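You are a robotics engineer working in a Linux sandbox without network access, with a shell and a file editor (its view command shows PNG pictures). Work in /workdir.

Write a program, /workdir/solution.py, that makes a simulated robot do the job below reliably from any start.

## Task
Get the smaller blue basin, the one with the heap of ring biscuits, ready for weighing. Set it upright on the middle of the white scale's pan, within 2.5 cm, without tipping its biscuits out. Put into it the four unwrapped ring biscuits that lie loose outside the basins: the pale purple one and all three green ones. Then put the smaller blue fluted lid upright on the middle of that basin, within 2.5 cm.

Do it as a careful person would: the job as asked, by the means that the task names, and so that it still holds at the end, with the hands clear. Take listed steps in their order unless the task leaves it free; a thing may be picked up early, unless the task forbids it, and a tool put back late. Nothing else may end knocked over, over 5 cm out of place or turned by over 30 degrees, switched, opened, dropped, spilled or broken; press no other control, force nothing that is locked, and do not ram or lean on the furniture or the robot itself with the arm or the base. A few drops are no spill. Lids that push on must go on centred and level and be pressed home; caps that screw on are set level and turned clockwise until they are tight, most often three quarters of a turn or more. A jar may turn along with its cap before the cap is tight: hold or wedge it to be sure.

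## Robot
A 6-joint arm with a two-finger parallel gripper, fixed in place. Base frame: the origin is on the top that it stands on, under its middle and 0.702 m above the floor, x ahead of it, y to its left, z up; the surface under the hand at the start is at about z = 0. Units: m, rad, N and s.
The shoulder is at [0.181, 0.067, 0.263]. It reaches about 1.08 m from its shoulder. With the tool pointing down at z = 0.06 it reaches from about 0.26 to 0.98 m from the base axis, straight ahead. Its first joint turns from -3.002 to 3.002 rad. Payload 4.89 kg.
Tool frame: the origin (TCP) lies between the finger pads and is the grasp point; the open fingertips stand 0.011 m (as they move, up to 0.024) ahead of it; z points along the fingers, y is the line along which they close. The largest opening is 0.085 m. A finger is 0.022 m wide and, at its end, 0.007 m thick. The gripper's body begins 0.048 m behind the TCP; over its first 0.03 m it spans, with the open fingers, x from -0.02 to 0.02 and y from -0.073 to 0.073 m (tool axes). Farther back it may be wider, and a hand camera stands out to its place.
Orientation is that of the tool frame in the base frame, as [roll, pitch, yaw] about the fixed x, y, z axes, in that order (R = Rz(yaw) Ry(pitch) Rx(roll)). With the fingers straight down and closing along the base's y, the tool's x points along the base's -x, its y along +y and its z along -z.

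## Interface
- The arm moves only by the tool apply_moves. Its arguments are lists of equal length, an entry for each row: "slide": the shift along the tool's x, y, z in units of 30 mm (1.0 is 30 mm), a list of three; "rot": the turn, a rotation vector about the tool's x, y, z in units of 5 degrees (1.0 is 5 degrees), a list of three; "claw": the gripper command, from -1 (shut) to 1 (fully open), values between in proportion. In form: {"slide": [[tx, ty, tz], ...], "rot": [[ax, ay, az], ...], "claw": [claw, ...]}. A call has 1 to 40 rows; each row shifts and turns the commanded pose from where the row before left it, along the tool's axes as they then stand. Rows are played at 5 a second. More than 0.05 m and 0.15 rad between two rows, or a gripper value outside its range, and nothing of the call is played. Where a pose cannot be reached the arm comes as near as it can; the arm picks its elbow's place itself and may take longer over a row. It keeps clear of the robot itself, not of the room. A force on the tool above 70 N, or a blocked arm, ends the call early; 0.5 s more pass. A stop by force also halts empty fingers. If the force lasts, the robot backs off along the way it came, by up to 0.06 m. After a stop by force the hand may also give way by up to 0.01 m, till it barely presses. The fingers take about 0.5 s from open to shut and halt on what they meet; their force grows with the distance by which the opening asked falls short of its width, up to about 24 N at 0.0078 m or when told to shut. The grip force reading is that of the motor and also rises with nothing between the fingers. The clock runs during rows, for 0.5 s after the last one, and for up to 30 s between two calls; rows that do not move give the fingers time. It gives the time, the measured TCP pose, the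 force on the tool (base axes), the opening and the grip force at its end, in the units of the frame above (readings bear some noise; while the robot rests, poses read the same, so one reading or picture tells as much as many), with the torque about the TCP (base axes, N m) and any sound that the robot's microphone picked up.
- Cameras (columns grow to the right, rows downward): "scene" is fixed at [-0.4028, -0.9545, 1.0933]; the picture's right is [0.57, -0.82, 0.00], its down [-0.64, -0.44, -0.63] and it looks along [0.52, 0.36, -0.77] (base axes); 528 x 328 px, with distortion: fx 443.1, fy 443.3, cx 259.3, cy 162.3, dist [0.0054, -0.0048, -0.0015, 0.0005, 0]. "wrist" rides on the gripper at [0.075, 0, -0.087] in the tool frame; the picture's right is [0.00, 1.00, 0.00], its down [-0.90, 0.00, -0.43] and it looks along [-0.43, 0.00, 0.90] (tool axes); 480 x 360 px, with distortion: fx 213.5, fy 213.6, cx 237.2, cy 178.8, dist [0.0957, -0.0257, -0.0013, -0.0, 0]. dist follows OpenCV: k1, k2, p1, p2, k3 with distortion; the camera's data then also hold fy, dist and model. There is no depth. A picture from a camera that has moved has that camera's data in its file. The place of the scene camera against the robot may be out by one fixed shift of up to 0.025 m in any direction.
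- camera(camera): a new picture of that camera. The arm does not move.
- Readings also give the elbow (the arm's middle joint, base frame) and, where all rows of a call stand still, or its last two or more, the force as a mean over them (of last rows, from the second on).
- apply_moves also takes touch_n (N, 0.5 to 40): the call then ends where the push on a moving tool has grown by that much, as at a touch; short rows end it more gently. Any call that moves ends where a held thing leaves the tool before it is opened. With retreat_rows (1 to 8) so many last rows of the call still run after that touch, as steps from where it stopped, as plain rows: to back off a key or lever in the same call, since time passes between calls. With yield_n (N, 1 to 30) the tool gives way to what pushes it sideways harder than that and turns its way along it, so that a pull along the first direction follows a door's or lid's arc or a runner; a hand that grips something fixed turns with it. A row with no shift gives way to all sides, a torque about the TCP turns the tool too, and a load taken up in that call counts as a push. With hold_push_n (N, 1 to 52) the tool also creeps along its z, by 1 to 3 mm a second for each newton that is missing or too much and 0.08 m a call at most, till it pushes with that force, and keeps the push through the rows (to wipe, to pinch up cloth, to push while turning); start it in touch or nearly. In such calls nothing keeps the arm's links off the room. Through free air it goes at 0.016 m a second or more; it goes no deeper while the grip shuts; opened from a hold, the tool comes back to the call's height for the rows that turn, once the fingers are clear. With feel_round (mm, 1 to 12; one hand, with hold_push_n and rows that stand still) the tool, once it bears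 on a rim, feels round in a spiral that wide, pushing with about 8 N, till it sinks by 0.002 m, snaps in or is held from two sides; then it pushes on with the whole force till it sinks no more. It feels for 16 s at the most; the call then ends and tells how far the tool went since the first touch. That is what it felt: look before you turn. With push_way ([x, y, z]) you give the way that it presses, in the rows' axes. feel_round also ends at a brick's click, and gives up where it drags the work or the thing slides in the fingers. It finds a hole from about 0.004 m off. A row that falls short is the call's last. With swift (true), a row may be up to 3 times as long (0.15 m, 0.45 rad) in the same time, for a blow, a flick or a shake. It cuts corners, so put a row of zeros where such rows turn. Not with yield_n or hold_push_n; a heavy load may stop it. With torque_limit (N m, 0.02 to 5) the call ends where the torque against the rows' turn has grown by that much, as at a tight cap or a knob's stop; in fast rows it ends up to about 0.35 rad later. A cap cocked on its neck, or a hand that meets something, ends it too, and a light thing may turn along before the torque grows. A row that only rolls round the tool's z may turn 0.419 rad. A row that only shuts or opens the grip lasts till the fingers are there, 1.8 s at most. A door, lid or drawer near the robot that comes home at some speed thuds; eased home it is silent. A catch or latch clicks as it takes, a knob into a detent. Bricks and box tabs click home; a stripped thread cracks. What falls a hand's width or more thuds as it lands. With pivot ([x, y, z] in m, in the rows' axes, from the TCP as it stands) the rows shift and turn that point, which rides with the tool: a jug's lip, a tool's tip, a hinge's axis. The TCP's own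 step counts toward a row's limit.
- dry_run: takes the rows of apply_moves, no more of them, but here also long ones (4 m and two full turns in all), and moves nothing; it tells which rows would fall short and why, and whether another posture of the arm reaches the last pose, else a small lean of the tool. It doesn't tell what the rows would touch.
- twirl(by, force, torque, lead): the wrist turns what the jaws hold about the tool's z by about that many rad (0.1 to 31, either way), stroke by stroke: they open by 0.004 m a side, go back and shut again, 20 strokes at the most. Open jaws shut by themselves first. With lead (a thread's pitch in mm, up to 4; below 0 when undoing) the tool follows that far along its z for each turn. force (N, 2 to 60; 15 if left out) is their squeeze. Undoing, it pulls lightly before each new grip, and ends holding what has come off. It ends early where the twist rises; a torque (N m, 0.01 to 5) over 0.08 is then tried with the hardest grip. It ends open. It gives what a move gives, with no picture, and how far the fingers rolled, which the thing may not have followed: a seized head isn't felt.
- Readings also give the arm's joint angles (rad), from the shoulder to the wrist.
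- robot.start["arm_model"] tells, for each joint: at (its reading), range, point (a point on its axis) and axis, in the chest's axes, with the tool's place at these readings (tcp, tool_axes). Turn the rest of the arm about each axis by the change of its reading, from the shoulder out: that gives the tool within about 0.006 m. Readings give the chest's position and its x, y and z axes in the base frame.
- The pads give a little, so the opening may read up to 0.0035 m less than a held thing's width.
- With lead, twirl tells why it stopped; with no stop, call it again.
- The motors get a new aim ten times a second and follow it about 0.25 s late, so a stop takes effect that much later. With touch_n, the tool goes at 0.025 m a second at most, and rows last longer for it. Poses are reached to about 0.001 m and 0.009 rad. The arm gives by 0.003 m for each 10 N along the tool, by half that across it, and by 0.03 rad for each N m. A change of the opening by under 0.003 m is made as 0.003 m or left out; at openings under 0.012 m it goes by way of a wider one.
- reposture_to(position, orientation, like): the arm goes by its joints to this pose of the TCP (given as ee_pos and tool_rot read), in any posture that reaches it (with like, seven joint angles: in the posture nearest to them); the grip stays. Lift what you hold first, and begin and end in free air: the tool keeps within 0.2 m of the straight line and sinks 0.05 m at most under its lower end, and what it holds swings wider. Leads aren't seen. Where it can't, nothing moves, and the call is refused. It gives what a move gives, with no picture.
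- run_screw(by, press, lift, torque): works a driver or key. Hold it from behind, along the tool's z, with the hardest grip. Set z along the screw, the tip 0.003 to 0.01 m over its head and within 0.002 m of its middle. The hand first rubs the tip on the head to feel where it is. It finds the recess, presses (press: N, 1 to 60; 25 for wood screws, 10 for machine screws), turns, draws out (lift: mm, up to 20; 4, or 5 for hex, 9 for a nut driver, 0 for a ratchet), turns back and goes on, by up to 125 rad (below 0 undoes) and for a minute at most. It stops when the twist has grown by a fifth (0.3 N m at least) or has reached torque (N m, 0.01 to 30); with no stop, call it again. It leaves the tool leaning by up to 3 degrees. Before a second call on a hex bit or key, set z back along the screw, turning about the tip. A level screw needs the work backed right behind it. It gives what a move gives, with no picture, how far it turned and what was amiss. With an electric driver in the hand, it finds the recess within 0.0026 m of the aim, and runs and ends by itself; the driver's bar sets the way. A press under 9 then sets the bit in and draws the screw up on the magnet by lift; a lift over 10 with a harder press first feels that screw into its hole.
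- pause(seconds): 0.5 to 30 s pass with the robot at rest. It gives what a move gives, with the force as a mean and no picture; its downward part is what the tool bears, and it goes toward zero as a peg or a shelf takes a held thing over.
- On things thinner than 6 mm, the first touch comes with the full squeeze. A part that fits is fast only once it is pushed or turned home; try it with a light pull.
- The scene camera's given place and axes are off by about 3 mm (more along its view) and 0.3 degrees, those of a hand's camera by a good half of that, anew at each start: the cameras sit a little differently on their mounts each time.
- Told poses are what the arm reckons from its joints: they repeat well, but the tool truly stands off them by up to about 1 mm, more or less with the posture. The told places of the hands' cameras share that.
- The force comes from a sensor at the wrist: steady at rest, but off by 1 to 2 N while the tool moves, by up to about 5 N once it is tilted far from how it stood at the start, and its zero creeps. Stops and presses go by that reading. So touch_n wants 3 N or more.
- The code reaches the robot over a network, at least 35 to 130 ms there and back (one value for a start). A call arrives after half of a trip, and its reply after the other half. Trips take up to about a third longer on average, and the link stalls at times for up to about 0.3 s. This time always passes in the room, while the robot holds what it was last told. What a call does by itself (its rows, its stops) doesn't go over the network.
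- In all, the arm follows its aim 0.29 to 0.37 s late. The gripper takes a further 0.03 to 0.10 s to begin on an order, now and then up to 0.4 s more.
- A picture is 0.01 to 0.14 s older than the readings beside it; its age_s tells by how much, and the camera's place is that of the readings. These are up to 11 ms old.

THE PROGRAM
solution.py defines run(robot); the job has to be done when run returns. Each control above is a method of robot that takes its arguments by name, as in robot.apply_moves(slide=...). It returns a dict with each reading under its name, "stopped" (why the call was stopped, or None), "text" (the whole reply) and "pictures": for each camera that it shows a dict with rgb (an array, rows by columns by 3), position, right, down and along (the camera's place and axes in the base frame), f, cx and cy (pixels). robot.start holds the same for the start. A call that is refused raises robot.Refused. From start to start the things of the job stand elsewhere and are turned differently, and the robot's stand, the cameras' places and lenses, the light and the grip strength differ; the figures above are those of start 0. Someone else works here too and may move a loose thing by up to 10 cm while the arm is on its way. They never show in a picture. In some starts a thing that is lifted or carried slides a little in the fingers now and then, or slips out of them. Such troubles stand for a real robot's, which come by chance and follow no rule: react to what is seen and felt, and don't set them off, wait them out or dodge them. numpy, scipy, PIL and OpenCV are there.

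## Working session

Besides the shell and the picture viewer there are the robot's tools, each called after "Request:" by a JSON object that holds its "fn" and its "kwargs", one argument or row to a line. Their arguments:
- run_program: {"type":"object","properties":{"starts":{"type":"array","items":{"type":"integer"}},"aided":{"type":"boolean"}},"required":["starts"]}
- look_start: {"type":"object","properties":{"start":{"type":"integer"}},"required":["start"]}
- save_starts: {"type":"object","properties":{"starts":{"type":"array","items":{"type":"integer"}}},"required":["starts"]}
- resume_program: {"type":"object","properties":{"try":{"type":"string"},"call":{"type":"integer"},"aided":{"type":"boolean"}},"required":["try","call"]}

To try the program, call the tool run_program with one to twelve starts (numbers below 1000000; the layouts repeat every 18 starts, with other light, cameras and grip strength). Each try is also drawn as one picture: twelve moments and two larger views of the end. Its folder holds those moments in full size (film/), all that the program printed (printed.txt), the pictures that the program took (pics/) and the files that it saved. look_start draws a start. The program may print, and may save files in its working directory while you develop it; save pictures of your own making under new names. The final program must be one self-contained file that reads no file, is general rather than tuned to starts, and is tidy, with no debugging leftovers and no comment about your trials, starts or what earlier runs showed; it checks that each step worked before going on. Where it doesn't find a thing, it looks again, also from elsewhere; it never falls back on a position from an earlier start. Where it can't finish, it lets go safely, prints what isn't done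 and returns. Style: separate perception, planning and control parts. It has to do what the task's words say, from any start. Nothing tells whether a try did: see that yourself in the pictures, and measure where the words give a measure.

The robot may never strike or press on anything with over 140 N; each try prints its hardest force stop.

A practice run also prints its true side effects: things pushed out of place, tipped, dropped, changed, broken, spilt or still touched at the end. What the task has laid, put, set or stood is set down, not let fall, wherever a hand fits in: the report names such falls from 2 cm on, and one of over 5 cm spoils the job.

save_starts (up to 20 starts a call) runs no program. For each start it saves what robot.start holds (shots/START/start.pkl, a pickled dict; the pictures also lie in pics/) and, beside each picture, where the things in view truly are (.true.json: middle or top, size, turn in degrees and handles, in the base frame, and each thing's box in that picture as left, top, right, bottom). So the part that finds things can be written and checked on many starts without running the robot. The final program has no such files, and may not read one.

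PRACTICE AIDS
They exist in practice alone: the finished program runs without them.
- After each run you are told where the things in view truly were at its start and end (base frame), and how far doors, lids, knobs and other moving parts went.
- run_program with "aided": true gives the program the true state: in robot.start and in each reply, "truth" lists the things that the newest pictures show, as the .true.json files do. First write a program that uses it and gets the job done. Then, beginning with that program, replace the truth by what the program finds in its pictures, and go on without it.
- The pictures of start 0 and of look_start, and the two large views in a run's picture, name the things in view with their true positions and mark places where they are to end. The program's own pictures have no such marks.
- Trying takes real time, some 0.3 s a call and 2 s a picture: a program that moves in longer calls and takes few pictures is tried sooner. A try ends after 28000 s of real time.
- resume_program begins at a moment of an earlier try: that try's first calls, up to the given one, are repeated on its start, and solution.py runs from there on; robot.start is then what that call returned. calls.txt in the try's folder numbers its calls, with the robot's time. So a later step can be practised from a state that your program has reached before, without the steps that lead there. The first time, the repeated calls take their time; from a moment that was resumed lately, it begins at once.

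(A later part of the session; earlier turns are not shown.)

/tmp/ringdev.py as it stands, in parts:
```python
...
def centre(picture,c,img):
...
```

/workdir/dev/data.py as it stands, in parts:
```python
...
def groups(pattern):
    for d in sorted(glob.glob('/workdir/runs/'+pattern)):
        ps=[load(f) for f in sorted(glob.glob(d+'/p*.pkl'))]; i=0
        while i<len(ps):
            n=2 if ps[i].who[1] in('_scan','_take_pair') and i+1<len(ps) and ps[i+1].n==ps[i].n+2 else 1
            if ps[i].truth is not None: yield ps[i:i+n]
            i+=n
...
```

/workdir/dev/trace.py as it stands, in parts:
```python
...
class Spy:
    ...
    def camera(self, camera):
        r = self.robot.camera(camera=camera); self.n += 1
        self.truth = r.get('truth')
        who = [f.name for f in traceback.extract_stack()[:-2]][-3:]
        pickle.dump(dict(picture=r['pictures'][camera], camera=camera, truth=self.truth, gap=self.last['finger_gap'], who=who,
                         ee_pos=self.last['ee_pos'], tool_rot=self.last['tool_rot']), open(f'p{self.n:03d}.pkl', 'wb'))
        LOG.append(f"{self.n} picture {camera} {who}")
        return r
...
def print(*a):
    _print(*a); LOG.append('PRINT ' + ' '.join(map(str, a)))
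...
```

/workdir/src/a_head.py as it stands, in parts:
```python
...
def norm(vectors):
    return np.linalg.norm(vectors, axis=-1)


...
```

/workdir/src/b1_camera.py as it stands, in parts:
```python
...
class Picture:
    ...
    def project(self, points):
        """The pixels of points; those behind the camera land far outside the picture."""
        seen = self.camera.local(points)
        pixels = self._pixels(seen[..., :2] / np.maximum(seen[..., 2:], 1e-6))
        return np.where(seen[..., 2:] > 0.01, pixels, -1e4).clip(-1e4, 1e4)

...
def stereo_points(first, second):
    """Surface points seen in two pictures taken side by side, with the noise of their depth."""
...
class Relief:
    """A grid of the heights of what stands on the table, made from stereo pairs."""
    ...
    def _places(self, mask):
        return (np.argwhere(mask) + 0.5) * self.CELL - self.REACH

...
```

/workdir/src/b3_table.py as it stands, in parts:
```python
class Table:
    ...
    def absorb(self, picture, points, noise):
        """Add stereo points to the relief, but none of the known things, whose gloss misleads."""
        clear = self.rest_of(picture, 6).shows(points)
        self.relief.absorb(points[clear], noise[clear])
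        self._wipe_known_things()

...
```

```bash
cd /workdir && cat src/d_control.py src/e_job.py
```

```text
# ======================================================================================
# Control
# ======================================================================================

class Arm:
    """Turns paths of poses into rows of apply_moves, always from the measured pose."""
    SLIDE_UNIT = 0.03
    TURN_UNIT = np.radians(5)
    TURN_STEP = 0.135
    MOST_ROWS = 40
    ROWS_A_LEG = 8
    GENTLE_SQUEEZE = 5.0    # N
    STILL = ([0.0, 0.0, 0.0], [0.0, 0.0, 0.0])

    def __init__(self, robot, kinematics):
        self.robot = robot
        self.kinematics = kinematics
        self.reading = robot.start
        self.opening = WIDEST_OPENING       # as last asked
        self.held_width = None              # the gap when something was gripped

    @property
    def frame(self):
        axes = Rotation.from_euler("xyz", self.reading["tool_rot"]).as_matrix()
        return Frame(np.array(self.reading["ee_pos"], float), axes)

    @property
    def gap(self):
        return self.reading["finger_gap"]

    @property
    def squeeze(self):
        return self.reading["finger_force"]

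    def picture(self, camera="wrist"):
        return Picture(self.robot.camera(camera=camera)["pictures"][camera],
                       self.gap if camera == "wrist" else None)

    def line(self, *frames):
        """The path from where the tool is through the frames."""
        return np.array([self.kinematics.encode(frame) for frame in (self.frame, *frames)])

    def can_follow(self, path):
        """Ask the robot, which also knows its own body, whether the path is in reach."""
        coarseness = max(1.0, self._efforts(path, 0.02, 0.1).sum() / (self.MOST_ROWS - 1))
        rows = self._rows(path, 0.02 * coarseness, 0.1 * coarseness)
        try:
            return "every row is in reach" in self.robot.dry_run(**self._arguments(rows))["text"]
        except self.robot.Refused:
            return False

    def follow(self, path, step=0.045):
        """Go along a path through free air, and make sure that the tool has arrived."""
        stop = self._play(self._rows(path, step, self.TURN_STEP, ease=True) + [self.STILL])
        if stop:
            raise Bump(f"the arm was {stop}")
        if norm(self.frame.origin - path[-1, :3]) > 0.012:
            raise Setback("the arm fell short of its aim")

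    def carry(self, path, step):
        """Follow a path leg by leg, and make sure after each that the load sits as it did."""
        along = np.concatenate([[0], np.cumsum(self._efforts(path, step, self.TURN_STEP))])
        legs = np.minimum(along / along[-1], 0.999) * np.ceil(along[-1] / self.ROWS_A_LEG) // 1
        for leg in np.unique(legs[1:]):
            self.follow(np.vstack([self.line(), path[1:][legs[1:] == leg]]), step)
            before, self.held_width = self.held_width, self.gap
            if abs(self.gap - before) > 0.002:
                raise Setback("what is held has slid in the fingers")

    def go(self, *frames, step=0.03):
        self.follow(self.line(*frames), step)

    def feel_toward(self, frame, step=0.0025):
        """Go slowly toward a frame, up to the first touch; return the distance that was left."""
        self._play(self._rows(self.line(frame), step, 0.05), touch_n=3.0)
        return norm(self.frame.origin - frame.origin)

    def open(self, opening):
        self.held_width = None
        self._set_fingers(opening)

    def grip_firmly(self, width):
        """Shut the fingers on a rigid part, which must turn out to be about this wide."""
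        self._set_fingers(0.0)
        self._confirm_grip(width)

    def grip_gently(self, width):
        """Shut the fingers on something brittle, a little farther each time, till it pushes back.

        They make no small changes, so each time they start from a wider opening.
        """
        for shortfall in np.arange(0.001, 0.008, 0.0012):
            self._set_fingers(width - shortfall + 0.005)
            self._set_fingers(width - shortfall)
            if self.squeeze > self.GENTLE_SQUEEZE:
                break
        self._confirm_grip(width)

    def _confirm_grip(self, width):
        if self.squeeze <= self.GENTLE_SQUEEZE or abs(self.gap - width) > 0.006:
            raise Setback(f"the fingers stopped at {self.gap:.3f} m instead of {width:.3f} m")
        self.held_width = self.gap

    def _set_fingers(self, opening):
        self.opening = opening
        self._play([self.STILL] * 2)

    @staticmethod
    def _efforts(path, step, turn_step):
        """How many rows it takes from each pose of a path to the next."""
        moves = np.diff(path, axis=0)
        return np.maximum(norm(moves[:, :3]) / step, (np.abs(moves[:, 3]) + norm(moves[:, 4:])) / turn_step) + 1e-9

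    def _rows(self, path, step, turn_step, ease=False):
        """Cut a path into rows of even length, with a gentler first and last one if wanted."""
        along = np.concatenate([[0], np.cumsum(self._efforts(path, step, turn_step))])
        shares = np.ones(max(1, int(np.ceil(along[-1] - 0.8 * ease))))
        if ease:
            shares = np.concatenate([[0.5], shares, [0.3]])
        marks = np.concatenate([[0], np.cumsum(shares)]) * along[-1] / shares.sum()
        poses = np.column_stack([np.interp(marks, along, column) for column in path.T])
        axes = self.kinematics.axes(poses)
        slides = np.einsum("nij,ni->nj", axes[:-1], np.diff(poses[:, :3], axis=0))
        turns = Rotation.from_matrix(axes[:-1].transpose(0, 2, 1) @ axes[1:]).as_rotvec()
        return list(zip((slides / self.SLIDE_UNIT).tolist(), (turns / self.TURN_UNIT).tolist()))

    def _arguments(self, rows):
        claw = float(np.clip(2 * self.opening / WIDEST_OPENING - 1, -1, 1))
        return {"slide": [slide for slide, _ in rows], "rot": [rot for _, rot in rows],
                "claw": [claw] * len(rows)}

    def _play(self, rows, **options):
        """Play rows till they end or the robot stops them; return why it did, or None."""
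        for first in range(0, len(rows), self.MOST_ROWS):
            try:
                self.reading = self.robot.apply_moves(**self._arguments(rows[first:first + self.MOST_ROWS]), **options)
            except self.robot.Refused as refusal:
                raise Setback(f"a move was refused ({refusal})") from refusal
            stop = self.reading["stopped"]
            if self.held_width and (self.gap < self.held_width / 2 or self.squeeze < 0.3 * self.GENTLE_SQUEEZE
                                    or "left the tool" in (stop or "")):
                self.held_width = None
                raise Setback("what was held slipped out of the fingers")
            if stop:
                return stop
        return None


class Pilot:
    """Takes the hand to the best of a step's options, clear of what is known of the table."""
    TRAVEL_MARGIN = 0.025
    CARRY_MARGIN = 0.018

    def __init__(self, arm, planner, table):
        self.arm = arm
        self.planner = planner
        self.table = table

    def reach(self, options, margin, without=(), load=None):
        """Go to the first frame of the best option that is wholly in reach; return its frames.

        The things in `without` are left out of account for the options themselves. On the
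        way there they count, unless the hand has a load.
        """
        balls, relief = hand_balls(self.arm.gap), self.table.relief.padded()
        at_work = Obstacles(relief, self.table.solids(*without))
        if load:
            balls, on_the_way, room = np.vstack([balls, load.balls()]), at_work, self.CARRY_MARGIN
        else:
            on_the_way, room = Obstacles(relief, self.table.solids()), self.TRAVEL_MARGIN
        ranked = self.planner.rank(self.arm.frame, options, balls, at_work, margin)[:12]
        for frames in ranked:
            paths = self.planner.routes(self.arm.frame, frames[0], balls, on_the_way, room, bool(load))
            for path in paths[:24 // len(ranked)]:
                if self.arm.can_follow(np.vstack([path, self.arm.line(*frames)[1:]])):
                    if load:
                        self.arm.carry(path, step=0.035 if load.shape is RING else 0.025)
                    else:
                        self.arm.follow(path)
                    return frames
        raise NoWay("there is no clear way for the arm")

    def note_bump(self):
        """Take something to stand right under those links that are not over bare table."""
        links = self.planner.kinematics.solve(self.arm.line())[2][0]
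        self.table.bumps.append(links[self.table.relief.crowding(links[:, :2]) > 0.5] - LINK_RADIUS * UP)


# ======================================================================================
# The job
# ======================================================================================

class Scout:
    """Moves the hand camera about to find things, and keeps the table's record up to date."""
    HIGH = 0.5          # the camera's height for an overview, which clears all on the table
    CLOSE = 0.27

    def __init__(self, arm, planner, pilot, table):
        self.arm = arm
        self.planner = planner
        self.pilot = pilot
        self.table = table
        self.base = planner.kinematics.base * (1, 1, 0)
        self.overviewed = []
        self.surveyed = False

    def survey(self, wanted):
        """Map the surroundings of everything that the job needs before the hand goes low."""
        self._look_at_scene()
        raised = self.arm.line(self.arm.frame.shifted(UP * (self.HIGH - 0.1 - self.arm.frame.origin[2])))
        if raised[1, 2] > raised[0, 2] and self.arm.can_follow(raised):
            self.arm.follow(raised)
        self.find(SCALE, self.HIGH)
        rings = [ring for colour, count in wanted.items() for ring in self.table.likely_rings([colour])[:count]]
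        places = [ring.frame.origin for ring in rings] + [frame.origin for frame in self.table.places.values()]
        while places:
            places.sort(key=lambda place: -norm(place - self.arm.frame.origin))
            self._map_around(places.pop())
        self.surveyed = True

    def find(self, shape, height=CLOSE):
        """The frame of a thing, from a look of its own or after a search, unless that is known."""
        if shape in self.table.checked:
            return self.table.places[shape]
        for _ in self._wider_looks(self.table.places.get(shape)):
            if shape in self.table.places and self._check(shape, height):
                return self.table.places[shape]
        raise Unfinished(f"the {shape.name} was not found")

    def find_ring(self, colours):
        """A loose, unwrapped ring of one of the colours from a close look, after a search if need be; or None."""
        first_guess = next((ring.frame for ring in self.table.likely_rings(colours, most_doubt=1.2)), None)
        for looks in self._wider_looks(first_guess):
            while guesses := self.table.likely_rings(colours, most_doubt=min(1.2 + 0.1 * looks, 2.0)):
                if ring := self._check_ring(guesses[0]):
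                    return ring
        return None

    def glance(self, shape, guess, load=None):
        """A thing's frame from where the hand is, past its load if it has one, or None."""
        picture = self.arm.picture().without([load.shell(self.arm.frame)] if load else [], 5)
        return FINDERS[shape].confirm([picture], guess)

    def glance_at_ring(self, ring):
        """The ring as seen from where the hand is, or None."""
        found = find_rings([self.arm.picture()], ring.frame.origin[2])
        return next((other for other in found if other.distance(ring.frame.origin) < 0.012), None)

    def _check(self, shape, height):
        """Look at the recorded place of a thing; correct the record, or strike the thing off."""
        if height < self.HIGH:
            self._map_around(self.table.places[shape].origin)
        guess = self.table.places[shape]
        pictures = self._take_pair(guess.origin, height)
        del self.table.places[shape]
        if not pictures:
            return False
        if frame := FINDERS[shape].search(pictures, guess):
            self.table.note(shape, frame)
            self.table.checked.add(shape)
        points, noise = self._map(pictures, guess.origin, height)
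        if frame and shape is BASIN:
            self.table.heap = Heap.seen(frame, pictures[0], points, noise)
        return frame is not None

    def _check_ring(self, guess):
        """Look at the recorded place of a ring; return the unwrapped ring that is there, or None."""
        place = guess.frame.origin
        self._map_around(place)
        near = []
        if pictures := self._take_pair(place, self.CLOSE):
            self._map(pictures, place, self.CLOSE)
            near = [ring for ring in self._note_rings(pictures) if ring.distance(place) < 0.05]
        self.table.rings = [ring for ring in self.table.rings if ring is not guess]
        self.table.passed_over += [ring.frame.origin for ring in near if not ring.bare]
        near = [ring for ring in near if ring.bare and ring.colour == guess.colour]
        return min(near, key=lambda ring: ring.distance(place), default=None)

    def _wider_looks(self, last_seen):
        """Yield the count of looks taken: at once, and after each of a series of ever wider ones round a frame."""
        middle = (last_seen or self.table.places.get(BASIN) or self.arm.frame).origin * (1, 1, 0)
        places = [middle, *middle + 0.3 * heading(np.arange(6) * np.pi / 3)]
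        yield 0
        for looks, place in enumerate(places, 1):
            if 0.25 < norm(place - self.base) < 1.1 and self._overview(place):
                if looks in (1, 4):
                    self._look_at_scene()
                yield looks
        self._look_at_scene()
        yield len(places) + 1

    def _look_at_scene(self):
        self._note_all([self.arm.picture("scene")])

    def _map_around(self, place):
        """Take an overview of a place, and of furniture near the arm's way to it, unless that is done."""
        if all(norm((place - done)[:2]) > 0.18 for done in self.overviewed):
            self._overview(place * (1, 1, 0))
        for _ in range(4):
            frontier = self.table.relief.furniture_frontier()
            for done, radius in [(self.base, 0.25)] + [(done, 0.1) for done in self.overviewed]:
                frontier = frontier[norm((frontier - done)[:, :2]) > radius]
            distances = distance_from_stretch(frontier, self.base, place)
            if not np.any(distances < 0.22) or not self._overview(frontier[distances.argmin()]):
                break

    def _overview(self, target):
        """Map a place from high up; return whether the camera could get there."""
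        if pictures := self._take_pair(target, self.HIGH):
            self._map(pictures, target, self.HIGH)
        return bool(pictures)

    def _take_pair(self, target, height):
        """Two pictures of a place, taken side by side; none if the camera cannot get there."""
        options = self.planner.view_options(target, height, baseline=0.02 + 0.08 * height)
        try:
            _, beside = self.pilot.reach(options, margin=0.04)
        except NoWay:
            return []
        first = self.arm.picture()
        self.arm.go(beside)
        return [first, self.arm.picture()]

    def _map(self, pictures, target, height):
        """Add a pair to the relief, and an overview's things to the record; return its points."""
        if height >= self.HIGH:
            self.overviewed.append(target)
            self._note_all(pictures)
        points, noise = stereo_points(*pictures)
        self.table.absorb(pictures[0], points, noise)
        return points, noise

    def _note_all(self, pictures):
        for shape in (SCALE, BASIN, LID):
            guess = self.table.places.get(shape)
            in_view = guess is None or pictures[0].shows(shape.edge(guess)).mean() > 0.8
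            if in_view and shape not in self.table.checked and (frame := FINDERS[shape].search(pictures, guess)):
                self.table.note(shape, frame)
        self._note_rings(pictures)

    def _note_rings(self, pictures):
        pictures = [self.table.rest_of(picture, 2) for picture in pictures]
        found = [ring for ring in find_rings(pictures) if self.table.beyond_mouth(ring.frame.origin) > 0]
        self.table.note_rings(found, pictures)
        return found


class Handler:
    """Takes things up and sets them down again, by sight and by touch."""
    LIFT = 0.028                # of a load over what it is taken from or set on
    BASIN_OPENING = 0.042
    LID_OPENING = LID_KNOB_WIDTH + 0.02
    RING_OPENING = 2 * RING_RADIUS + 0.02
    LID_TWISTS = np.radians([0, 2.5, -2.5, 5, -5, 7.5, -7.5, 10, -10, 0])      # its round knob may turn in the fingers

    def __init__(self, arm, planner, pilot, scout, table):
        self.arm = arm
        self.planner = planner
        self.pilot = pilot
        self.scout = scout
        self.table = table
        self.load = None
        self.scale_missed_at = None     # if a full look finds it there again, the basin had merely hidden it

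    def set_basin_on_scale(self):
        basin, scale = self.table.places[BASIN], self.table.places[SCALE]
        self.arm.open(self.BASIN_OPENING)
        _, grip, berth = self.pilot.reach(self.planner.basin_options(basin, scale), 0.006, without=[BASIN])
        self._take(BASIN, grip, BASIN_PINCH_WIDTH)
        self.arm.carry(self.arm.line(self.arm.frame.shifted(self.LIFT * UP)), step=0.012)
        self._carry_to(berth.shifted(self.LIFT * UP))
        seen = self.scout.glance(SCALE, scale, self.load)
        if not (is_near(seen, scale, 0.018) or is_near(self.scale_missed_at, scale, 0.008)):
            self.scale_missed_at = scale
            self.table.checked.discard(SCALE)
            self._carry_to(self.load.taken_at.shifted((PAN_Z + self.LIFT) * UP))
            raise Setback("the scale is not where it was")
        self._set_down(berth, self.BASIN_OPENING)

    def take_ring(self, ring):
        self.arm.open(self.RING_OPENING)
        grip = self.pilot.reach(self.planner.ring_options(ring.frame), 0.012, without=[ring])[-1]
        seen = self.scout.glance_at_ring(ring)
        if seen is None:
            raise Setback("the ring biscuit is not where it was")
        grip = grip.shifted(seen.frame.origin - ring.frame.origin)
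        self.arm.go(grip.backed_off(0.018))
        if self.arm.feel_toward(grip.backed_off(-0.014)) > 0.02:
            raise Setback("the fingers met something over the table")
        swing = fingertip_reach(2 * RING_RADIUS) - fingertip_reach(self.RING_OPENING)
        self.arm.go(self.arm.frame.backed_off(swing + 0.0025))
        self.arm.grip_gently(2 * RING_RADIUS)
        self.table.rings.remove(ring)
        self.load = Load(RING, grip.inverse() @ seen.frame, self.arm.frame, ring.colour)

    def lay_ring_in_basin(self):
        basin = self.table.places[BASIN]
        self.table.checked.discard(BASIN)
        self.arm.go(self.arm.frame.shifted(self.LIFT * UP), step=0.015)
        options = self.planner.drop_options(basin, self.table.heap.relief, self.load.in_hand)
        over, rest = self.pilot.reach(options, 0.006, [self.table.heap], self.load)
        if not is_near(self.scout.glance(BASIN, basin, self.load), basin, 0.012):
            raise Setback("the basin is not where it was")
        self.arm.go(rest.shifted(0.02 * UP), step=0.02)
        self.arm.feel_toward(rest.shifted(-0.02 * UP), step=0.0012)
        self._release(self.arm.gap + 0.008)
        self.arm.go(over)

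    def put_lid_on_basin(self):
        lid, basin = self.table.places[LID], self.table.places[BASIN]
        self.arm.open(self.LID_OPENING)
        _, grip, seat = self.pilot.reach(self.planner.lid_options(lid, basin), 0.006, without=[LID])
        self._take(LID, grip, LID_KNOB_WIDTH)
        self.table.checked.discard(BASIN)
        start, way_out, berth = self.arm.frame, self.planner.way_out(lid, basin), seat @ self.load.in_hand
        rise = max(seat.origin[2] - start.origin[2], 0.02) + self.LIFT
        self.arm.go(start.shifted(0.045 * UP), start.shifted(0.06 * UP + way_out), start.shifted(rise * UP + way_out),
                    step=0.015)
        if held := self.scout.glance(LID, self.arm.frame @ self.load.in_hand):
            self.load.in_hand = self.arm.frame.inverse() @ held
        seat = berth @ self.load.in_hand.inverse()
        self._carry_to(seat.shifted(self.LIFT * UP))
        seen = self.scout.glance(BASIN, basin, self.load)
        if seen is None:
            raise Setback("the basin is not where it was")
        self._set_down(seen @ basin.inverse() @ seat, self.LID_OPENING, self.LID_TWISTS)

    def let_go(self):
        """Set what is held down on bare table, let go and draw back."""
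        for move in (self._carry_to_bare_table, self._lower, self._draw_back):
            try:
                move()
            except Setback as setback:
                print(f"While letting go, {setback}.")

    def _take(self, shape, grip, width):
        """From the hover frame, look once more and grip the thing."""
        planned_for = self.table.places[shape]
        seen = self.scout.glance(shape, planned_for)
        self.table.note(shape, seen or planned_for)
        if not is_near(seen, planned_for, 0.015):
            raise Setback(f"the {shape.name} is not where it was")
        grip = seen @ planned_for.inverse() @ grip
        self.arm.go(grip.backed_off(0.03))
        if self.arm.feel_toward(grip, step=0.004) > 0.007:
            raise Setback(f"the fingers met something on their way to the {shape.name}")
        self.arm.grip_firmly(width)
        self.load = Load(shape, grip.inverse() @ seen, self.arm.frame)

    def _load_itself(self):
        """What the record holds of the load, which is no obstacle to it."""
        return [self.load.shape, self.table.heap] if self.load.shape is BASIN else [self.load.shape]

    def _carry_to(self, frame):
        self.pilot.reach([(0, [frame])], 0.01, self._load_itself(), self.load)

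    def _set_down(self, frame, opening, twists=(0.0,)):
        """Lower the load onto a frame till it is borne, let go and draw back.

        As long as it is borne too high, it is lifted and tried with the next of the twists.
        """
        for twist in twists:
            twisted = frame @ Frame.level(np.zeros(3), twist)
            self.arm.go(twisted.shifted(0.02 * UP), step=0.012)
            height = self.arm.feel_toward(twisted.shifted(-0.02 * UP)) - 0.02
            if height < -0.018:
                raise Setback(f"nothing bore the {self.load.shape.name}")
            if height < 0.004:
                break
        self._release(opening)
        self.arm.go(self.arm.frame.backed_off(0.06))

    def _release(self, opening):
        """Open the fingers, and record where the load is to be looked for."""
        load, self.load = self.load, None
        if load:
            frame, fell = (self.arm.frame @ load.in_hand).levelled(), self.arm.held_width is None
            if fell:
                frame = frame.shifted((self.table.ground_under(frame.origin) - frame.origin[2]) * UP)
            if load.shape is RING:
                self.table.note_ring_let_go(load.colour, frame, fell)
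            else:
                self.table.note(load.shape, frame)
        self.arm.open(opening)

    def _carry_to_bare_table(self):
        if self.arm.held_width:
            self.arm.go(self.arm.frame.shifted(0.04 * UP), step=0.015)
            sagging = self.arm.frame.inverse() @ (self.arm.frame @ self.load.in_hand).shifted(-0.04 * UP)
            self.pilot.reach(self.planner.resting_options(self.arm.frame, self.load.taken_at), 0.01,
                             self._load_itself(), Load(self.load.shape, sagging, self.load.taken_at))

    def _lower(self):
        if self.arm.held_width:
            self.arm.feel_toward(self.arm.frame.shifted(-self.arm.frame.origin[2] * UP), step=0.004)

    def _draw_back(self):
        self._release(min(max(self.arm.gap + 0.012, self.BASIN_OPENING), WIDEST_OPENING))
        if self.arm.frame.origin[2] < 0.2:
            self.arm.go(self.arm.frame.backed_off(0.05))


class Job:
    """Works at the first step that a look shows to be undone, till there is none."""
    RINGS = Counter(purple=1, green=3)
    MOST_ROUNDS = 25
    MOST_BUMPS = 3

    def __init__(self, robot):
        kinematics = Kinematics(robot.start)
        arm, planner = Arm(robot, kinematics), Planner(kinematics)
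        self.table = Table()
        self.pilot = Pilot(arm, planner, self.table)
        self.scout = Scout(arm, planner, self.pilot, self.table)
        self.handler = Handler(arm, planner, self.pilot, self.scout, self.table)
        self.steps = [("look the table over", lambda: self.scout.surveyed, lambda: self.scout.survey(self.RINGS)),
                      ("set the basin on the scale", self._basin_is_on_scale, self.handler.set_basin_on_scale),
                      ("put the loose biscuits into the basin", lambda: not self._missing_rings(), self._add_ring),
                      ("put the lid on the basin", self._lid_is_on, self.handler.put_lid_on_basin)]
        self.steps_done = 0

    def carry_out(self):
        try:
            for _ in range(self.MOST_ROUNDS):
                if self._work_a_round():
                    print("The job is done.")
                    return
            reason = "too many attempts failed"
        except Unfinished as unfinished:
            reason = unfinished
        self.handler.let_go()
        print(f"Stopped, as {reason}. Not done: {'; '.join(step[0] for step in self.steps[self.steps_done:])}.")

    def _work_a_round(self):
        """Do the first step that is undone, and get over a setback; return whether there was none to do."""
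        try:
            for self.steps_done, (_, is_done, do) in enumerate(self.steps):
                if not is_done():
                    do()
                    return False
            return True
        except Setback as setback:
            print(f"Looking again, as {setback}.")
            if isinstance(setback, NoWay):
                self.table.checked.clear()
            if isinstance(setback, Bump):
                self.pilot.note_bump()
            if len(self.table.bumps) >= self.MOST_BUMPS:
                raise Unfinished("the arm keeps meeting things") from setback
            self.handler.let_go()
            self.table.relief.distrust()
            return False

    def _basin_is_on_scale(self):
        """The basin is set down anew unless it is well within what the task allows, or filled and within that."""
        scale = self.scout.find(SCALE)
        return stands_on(self.scout.find(BASIN), scale, 0.012 if self._missing_rings() else 0.021)

    def _missing_rings(self):
        return self.RINGS - self.table.laid_in

    def _add_ring(self):
        missing = self._missing_rings()
        if ring := self.scout.find_ring(missing):
            self.handler.take_ring(ring)
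            self.handler.lay_ring_in_basin()
        elif lost := missing - self.table.fallen_near:
            raise Unfinished(f"no loose {' or '.join(lost)} ring biscuit was found")
        else:
            print("What slipped by the basin lies nowhere outside it, so it is taken to have fallen in.")
            self.table.laid_in += missing

    def _lid_is_on(self):
        lid, rim = self.scout.find(LID), self.table.places[BASIN].shifted(BASIN_RIM_Z * UP)
        return stands_on(lid, rim, 0.012) and abs(wrapped(lid.yaw - rim.yaw, np.pi)) < np.radians(10)


def stands_on(thing, support, within):
    """Whether a thing stands upright on the middle of a support."""
    return (is_near(thing, support, within) and abs(thing.origin[2] - support.origin[2]) < 0.015
            and thing.tilt < np.radians(6))


def run(robot):
    Job(robot).carry_out()
```

```bash
cd /workdir && cat build.sh faults.sh dev/trace.py dev/replay.py dev/report.py dev/edit.py; cat /tmp/r.py; ls runs | tail -40; ls dev
```

```text
#!/bin/bash
# build.sh truth | dev | final
cd /workdir
B2=src/b2_finders.py; [ "$1" = truth ] && B2="src/b2_finders.py dev/b2_truth.py"
TAIL=dev/trace.py; [ "$1" = final ] && TAIL=/dev/null
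cat src/a_head.py src/b1_camera.py $B2 src/b3_table.py src/c_plan.py src/d_control.py src/e_job.py $TAIL > solution.py
python3 -c "import ast;ast.parse(open('solution.py').read())" && wc -l solution.py
#!/bin/bash
# faults.sh COUNT kind...
cd /workdir; n=$1; shift; ./build.sh dev; cat dev/faults.py >> solution.py
echo "FAULT_COUNT = $n; FAULT_KINDS = '$*'.split()" >> solution.py


# ---- development wrapper (not part of the final program) ----
import pickle, time, traceback
NAMES = {"basin": "small serving basin", "lid": "small fluted lid", "scale": "scale pan"}
def true_frame(shape, truth):
    for t in truth or []:
        if t['name'] == NAMES[shape.name]:
            if 'top' in t:
                return Frame.level(t['top'], np.radians(t['yaw']))
            return Frame.level([*t['centre'][:2], t['foot_top_z'][0]], np.radians(t['yaw']))
LOG = []
class Spy:
    def __init__(self, robot):
        self.robot = robot; self.start = robot.start; self.Refused = robot.Refused; self.n = 0; self.last = robot.start
    def apply_moves(self, **k):
        r = self.last = self.robot.apply_moves(**k); self.n += 1
        who = [f.name for f in traceback.extract_stack()[:-1] if f.name not in ('_play', '_set_fingers', 'run', 'carry_out', '<module>')][-3:]
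        LOG.append(f"{self.n} t={r['time']:.1f} {'>'.join(who)} rows={len(k['slide'])} p={np.round(r['ee_pos'],4).tolist()} rpy={np.round(np.degrees(r['tool_rot'])).tolist()} F={r['force']} T={r['wrist_torque']} gap={r['finger_gap']} sq={r['finger_force']} {r['stopped'] or ''} {r.get('sound','')}")
        return r
    def dry_run(self, **k):
        r = self.robot.dry_run(**k); self.n += 1
        if 'every row is in reach' not in r['text']: LOG.append(f"{self.n} DRY {r['text'][:300]}")
        return r
    def camera(self, camera):
        r = self.robot.camera(camera=camera); self.n += 1
        self.truth = r.get('truth')
        who = [f.name for f in traceback.extract_stack()[:-2]][-3:]
        pickle.dump(dict(picture=r['pictures'][camera], camera=camera, truth=self.truth, gap=self.last['finger_gap'], who=who,
                         ee_pos=self.last['ee_pos'], tool_rot=self.last['tool_rot']), open(f'p{self.n:03d}.pkl', 'wb'))
        LOG.append(f"{self.n} picture {camera} {who}")
        return r
_picture = Arm.picture
def picture(self, camera="wrist"):
    p = _picture(self, camera); p.truth = self.robot.truth; return p
Arm.picture = picture
def _logged(method):
    def wrapper(self, pictures, *a, **k):
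        t0 = time.process_time(); f = method(self, pictures, *a, **k); t = true_frame(self.shape, getattr(pictures[-1], 'truth', None))
        text = f"   {method.__name__} {self.shape.name} ({time.process_time()-t0:.1f}s): " + (f"{np.round(f.origin,4)} yaw {np.degrees(f.yaw):.1f} tilt {np.degrees(f.tilt):.1f} match {self._match(pictures, f, 0):.2f}" if f else "None")
        if f and t: text += f" err {np.round(1000*(f.origin-t.origin),1)} dyaw {np.degrees(wrapped(f.yaw-t.yaw,np.pi)):.1f}"
        elif t: text += f" (true {t.origin})"
        LOG.append(text); return f
    return wrapper
Finder.confirm = _logged(Finder.confirm); Finder.search = _logged(Finder.search)
_find_rings = find_rings
def find_rings(pictures, *a, **k):
    t0 = time.process_time(); found = _find_rings(pictures, *a, **k)
    LOG.append(f"   rings ({time.process_time()-t0:.1f}s): " + ', '.join(f"{r.colour[0]} {np.round(r.frame.origin,3)} {r.doubt:.2f}" for r in found)); return found
_print = print
def print(*a):
    _print(*a); LOG.append('PRINT ' + ' '.join(map(str, a)))
_run = run
def run(robot):
    spy = Spy(robot)
    try:
        _run(spy)
    finally:
        open('log.txt', 'w').write('\n'.join(LOG) + '\n')
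        _print('calls', spy.n, 'time', spy.last['time'], 'cpu', round(time.process_time(), 1))
import sys; sys.path.insert(0,'/workdir/dev')
from data import *
import solution as S
def replay(run,upto):
    """the table's record as the scout would have it after call upto"""
    k=int(run.split('start')[1]); kin=Kinematics(pickle.load(open(f'/workdir/shots/{k%18}/start.pkl','rb')))
    T=Table(); sc=Scout(None,Planner(kin),None,T)
    for g in groups(run):
        if g[0].n>upto: break
        if len(g)==2:
            for sh in (SCALE,BASIN,LID):
                f=true_frame(sh,g[1].truth)
                if f and (g[0].who[0]=='_check' or sh not in T.places): T.note(sh,f)
            if g[0].camera.origin[2]>0.42 or g[0].who[0]=='_check_ring': sc._note_rings(g)
            pts,noise=stereo_points(*g); T.absorb(g[0],pts,noise)
            if g[0].who[0]=='_check' and BASIN in T.places and g[0].shows(T.places[BASIN].origin): T.heap=Heap.seen(T.places[BASIN],g[0],pts,noise)
        elif g[0].cam=='scene':
            for sh in (SCALE,BASIN,LID):
                f=true_frame(sh,g[0].truth)
                if f and sh not in T.places: T.note(sh,f)
        last=g[-1]
    return kin,T,Frame(np.array(last.d['ee_pos']),Rotation.from_euler('xyz',last.d['tool_rot']).as_matrix())
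def draw(T,centre,half=70,scale=4,top=0.35,padded=True):
    H=(T.relief.padded() if padded else T.relief).heights; c=T.relief._cells(centre); sl=np.s_[c[0]-half:c[0]+half,c[1]-half:c[1]+half]
    im=cv2.applyColorMap((H[sl]/top*255).clip(0,255).astype(np.uint8),cv2.COLORMAP_TURBO); u=np.isinf(T.relief.noise[sl]); im[u]=im[u]//2+60
    im=cv2.resize(im,None,fx=scale,fy=scale,interpolation=0)
    px=lambda q:(int(((q[1]+1.3)/.005-c[1]+half)*scale),int(((q[0]+1.3)/.005-c[0]+half)*scale))
    for sh,f in T.places.items():
        for q in sh.edge(f): cv2.circle(im,px(q),1,(255,255,255),-1)
    cv2.circle(im,px(centre),int(0.018/.005*scale),(255,0,255),1)
    return im
def why(kin,T,options,without,gap):
    pl=Planner(kin); ob=Obstacles(T.relief.padded(),T.solids(*without)); balls=hand_balls(gap); out=[]
    for c,frames in options:
        P=np.array([kin.encode(f) for f in frames]); ok,roll,links=kin.solve(P)
        hand=P[:,None,:3]+balls[:,:3]@kin.axes(P).transpose(0,2,1)
        h=ob.distance(hand)-balls[:,3]; l=ob.distance(links)-LINK_RADIUS-pl.LINK_MARGIN
        out.append(dict(cost=c,ok=ok,roll=roll.round(1),hand=h.min(1).round(3),hb=h.argmin(1),link=l.min(1).round(3),lb=l.argmin(1),swing=kin.swing(links[:,1]).round(2),room=min(h.min(),l.min()) if ok.all() else -9,P=P))
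    return out
import sys,re,glob
for d in sorted(glob.glob('/workdir/runs/'+sys.argv[1]+'_*'),key=lambda d:int(d.split('start')[1])):
    try: L=open(d+'/log.txt').read().split('\n')
    except FileNotFoundError: print(d,'no log'); continue
    print('==',d.split('/')[-1], 'lid tries', sum('put_lid_on_basin>_set_down>feel' in l for l in L), 'dry', sum(' DRY ' in l for l in L))
    for k,l in enumerate(L):
        if l.startswith('PRINT') and 'is done' not in l: print('   ',L[k-1][:170]); print('   ',l)
        if 'set_basin_on_scale\', \'glance' in l: print(L[k+1][:150])
        if re.search(r'thud|crack|click',l): print('    SOUND',l[:40],l[-80:])
    # truth of the rings at the last look into the basin, and gaps while carrying
    import pickle, numpy as np
    best=0
    for f in sorted(glob.glob(d+'/p*.pkl'))[-14:]:
        T=pickle.load(open(f,'rb'))['truth'] or []
        b=[t for t in T if t['name']=='small serving basin']
        if b: best=max(best,sum(t['name']=='ring biscuit' and np.linalg.norm(np.subtract(t['centre'],b[0]['centre'])[:2])<0.09 and t['centre'][2]>0.045 for t in T))
    gaps=[float(re.search(r'gap=([\d.]+)',l).group(1)) for l in L if 'grip_gently' in l]
    sq=[float(re.search(r'sq=([\d.]+)',l).group(1)) for l in L if 'grip_gently' in l]
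    print('    rings seen in basin',best,'grips',gaps,sq)
def edit(path, *pairs):
    s=open(path).read()
    for a,b in pairs:
        if isinstance(a,tuple):
            i=s.index(a[0]); j=s.index(a[1],i) if a[1] else len(s); s=s[:i]+b+s[j:]
        else:
            assert s.count(a)==1,(path,a,s.count(a)); s=s.replace(a,b)
    open(path,'w').write(s)
import sys; sys.path.insert(0,'/workdir/dev')
from replay import *
kin,T,here=replay('021_start53',162); ring=min(T.rings,key=lambda r:r.distance(np.array([0.004,-0.689,0]))); print(ring.frame.origin,ring.colour,ring.doubt)
o=why(kin,T,Planner.ring_options(ring.frame),[ring],0.056)
print('in reach',sum(x['room']>-9 for x in o),'clear',sum(x['room']>0 for x in o))
for x in sorted(o,key=lambda x:-x['room'])[:4]: print({k:v for k,v in x.items() if k not in('P','ok')})
a=draw(T,ring.frame.origin)
kin,T,here=replay('021_start15',61)
for x in why(kin,T,Planner.basin_options(T.places[BASIN],T.places[SCALE]),[BASIN],0.042): print({k:v for k,v in x.items() if k not in('P','cost','room')})
cv2.imwrite('/tmp/a.png',np.hstack([a,draw(T,np.array([0.22,-0.55,0]))]))
013_start8
014_start0
014_start3
014_start7
015_start15
015_start20
015_start21
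015_start22
015_start23
015_start24
015_start27
015_start28
015_start29
015_start31
015_start32
015_start34
016_start30
016_start36
016_start43
016_start44
016_start47
016_start53
017_start15
017_start53
018_start15
018_start28
018_start38
018_start39
018_start40
018_start41
018_start43
018_start53
019_start15
020_start38
021_start15
021_start42
021_start45
021_start46
021_start48
021_start53
aided_v1.py
b2_truth.py
base.py
cam.py
data.py
dry_fit.py
edit.py
exp_dry.py
exp_grip.py
exp_stuck.py
faults.py
fit_scale.py
kintest.py
masktest.py
mock.py
montage.py
moved.py
replay.py
replay_lid.py
report.py
roommap.py
stereo.py
test_heap.py
test_lid_hand.py
test_locate.py
test_rings.py
test_scale.py
trace.py
```

```bash
cd /workdir && cat dev/data.py && cat > /tmp/sp.py <<'E'
import sys; sys.path.insert(0,'/workdir/dev')
from replay import *
run=sys.argv[1]; upto=int(sys.argv[2]); centre=np.array([float(sys.argv[3]),float(sys.argv[4]),0])
ims=[]
for g in groups(run):
    if g[0].n>upto: break
    if len(g)!=2: continue
    pts,noise=stereo_points(*g)
    R=Relief(); R.absorb(pts,noise)
    tall=R.heights>0.05
    lab,n=ndimage.label(tall,np.ones((3,3)))
    out=[]
    for k in range(1,n+1):
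        m=lab==k
        if m.sum()<40:
            pl=R._places(m).mean(0)
            if np.linalg.norm(pl-centre[:2])<0.25:
                sel=(np.linalg.norm(pts[:,:2]-pl,axis=1)<0.012)&(pts[:,2]>0.05)
                px=g[0].project(pts[sel])
                out.append((int(m.sum()),pl.round(3).tolist(),round(R.heights[m].max(),3),int(sel.sum()),px.mean(0).round().tolist()))
    print(g[0].n,g[0].who,'cam z',round(g[0].camera.origin[2],2),out)
    if out:
        im=g[0].rgb[...,::-1].copy()
        for o in out:
            if np.isfinite(o[4]).all(): cv2.circle(im,tuple(int(v) for v in o[4]),14,(0,0,255),1)
        cv2.putText(im,str(g[0].n),(5,20),0,0.6,(0,255,255),1); ims.append(im)
while len(ims)%3: ims.append(np.zeros_like(ims[0]))
cv2.imwrite('/tmp/a.png',np.vstack([np.hstack(ims[i:i+3]) for i in range(0,min(len(ims),9),3)]))
E
python3 /tmp/sp.py 021_start53 162 0.004 -0.689
```

```text
import sys, glob, pickle, json, numpy as np, cv2
sys.path.insert(0,'/workdir')
from solution import *
def load(f):
    d=pickle.load(open(f,'rb')); p=Picture(d['picture'], d['gap'] if d['camera']=='wrist' else None)
    p.truth=d['truth']; p.who=d['who']; p.d=d; p.n=int(f[-7:-4]); p.name=f.replace('/workdir/','').replace('runs/','')[:-4]; p.cam=d['camera']; return p
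def shots(ks=range(18),cams=('scene','wrist')):
    for k in ks:
        s=pickle.load(open(f'/workdir/shots/{k}/start.pkl','rb'))
        for c in cams:
            p=Picture(s['pictures'][c], s['finger_gap'] if c=='wrist' else None)
            p.truth=json.load(open(f'/workdir/shots/{k}/pics/000_{c}.true.json'))['things']; p.name=f'shot{k}{c[0]}'; p.cam=c; p.who=['shot',c,'']
            yield p
def groups(pattern):
    for d in sorted(glob.glob('/workdir/runs/'+pattern)):
        ps=[load(f) for f in sorted(glob.glob(d+'/p*.pkl'))]; i=0
        while i<len(ps):
            n=2 if ps[i].who[1] in('_scan','_take_pair') and i+1<len(ps) and ps[i+1].n==ps[i].n+2 else 1
            if ps[i].truth is not None: yield ps[i:i+n]
            i+=n
def montage(ims, cols):
    h=max(i.shape[0] for i in ims); w=max(i.shape[1] for i in ims)
    M=np.zeros(((len(ims)+cols-1)//cols*h,cols*w,3),np.uint8)
    for k,i in enumerate(ims): M[k//cols*h:k//cols*h+i.shape[0],k%cols*w:k%cols*w+i.shape[1]]=i
    return M
def crop(p,c,half=0.045,n=96):
    u=np.linspace(-half,half,n); P=np.stack(np.broadcast_arrays(c[0]+u[:,None],c[1]+u[None],c[2]),-1)
    return cv2.remap(p.rgb,p.project(P).astype(np.float32),None,cv2.INTER_CUBIC)[:,:,::-1].copy()
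6 ['_check', '_take_pair', 'picture'] cam z 0.54 []
11 ['_overview', '_take_pair', 'picture'] cam z 0.5 []
16 ['_overview', '_take_pair', 'picture'] cam z 0.5 [(12, [0.227, -0.787], np.float64(0.06), 45, [90.0, 148.0])]
21 ['_overview', '_take_pair', 'picture'] cam z 0.5 []
26 ['_check', '_take_pair', 'picture'] cam z 0.28 []
47 ['_check', '_take_pair', 'picture'] cam z 0.27 []
69 ['_check', '_take_pair', 'picture'] cam z 0.32 []
74 ['_check_ring', '_take_pair', 'picture'] cam z 0.28 []
100 ['_check', '_take_pair', 'picture'] cam z 0.32 []
105 ['_check_ring', '_take_pair', 'picture'] cam z 0.27 []
135 ['_check', '_take_pair', 'picture'] cam z 0.32 []
140 ['_overview', '_take_pair', 'picture'] cam z 0.5 [(4, [-0.01, -0.765], np.float64(0.355), 44, [249.0, 226.0])]
145 ['_overview', '_take_pair', 'picture'] cam z 0.65 []
150 ['_overview', '_take_pair', 'picture'] cam z 0.65 []
155 ['_overview', '_take_pair', 'picture'] cam z 0.65 []
160 ['_check_ring', '_take_pair', 'picture'] cam z 0.27 [(4, [0.08, -0.58], np.float64(0.138), 141, [166.0, 56.0])]
```

View /tmp/a.png

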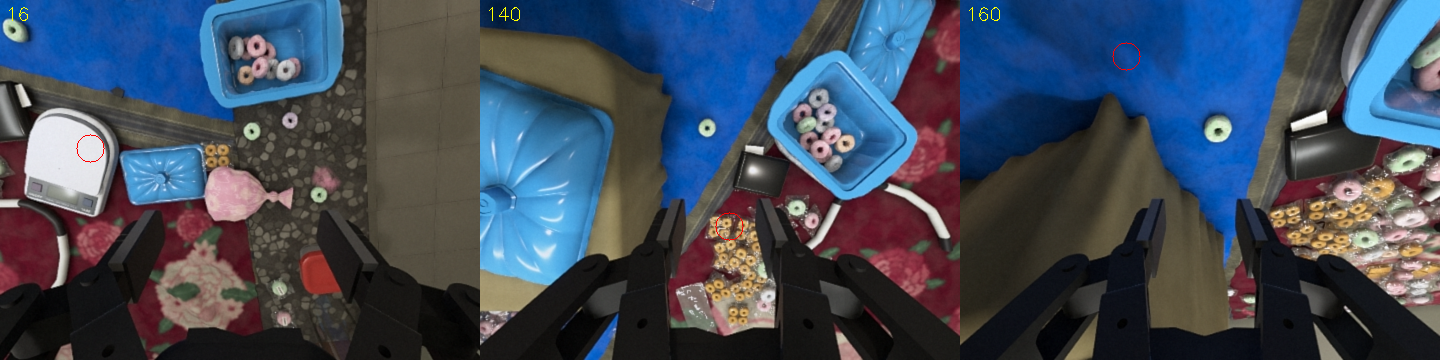

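```bash
cd /workdir && python3 /tmp/sp.py 021_start15 61 0.22 -0.55 && cp /tmp/a.png /tmp/b.png && python3 /tmp/sp.py 021_start53 162 0.004 -0.689 >/dev/null
```

```text
6 ['_check', '_take_pair', 'picture'] cam z 0.54 []
11 ['_overview', '_take_pair', 'picture'] cam z 0.5 []
16 ['_overview', '_take_pair', 'picture'] cam z 0.5 [(31, [0.427, -0.619], np.float64(0.056), 67, [212.0, 234.0])]
21 ['_overview', '_take_pair', 'picture'] cam z 0.5 []
26 ['_check', '_take_pair', 'picture'] cam z 0.28 []
48 ['_check', '_take_pair', 'picture'] cam z 0.27 [(4, [0.23, -0.51], np.float64(0.167), 113, [153.0, 218.0])]
53 ['_overview', '_take_pair', 'picture'] cam z 0.5 [(7, [0.177, -0.532], np.float64(0.279), 78, [217.0, 215.0]), (4, [0.37, -0.378], np.float64(0.055), 12, [259.0, 48.0]), (2, [0.39, -0.403], np.float64(0.05), 2, [276.0, 53.0])]
59 ['_check', '_take_pair', 'picture'] cam z 0.28 []
```

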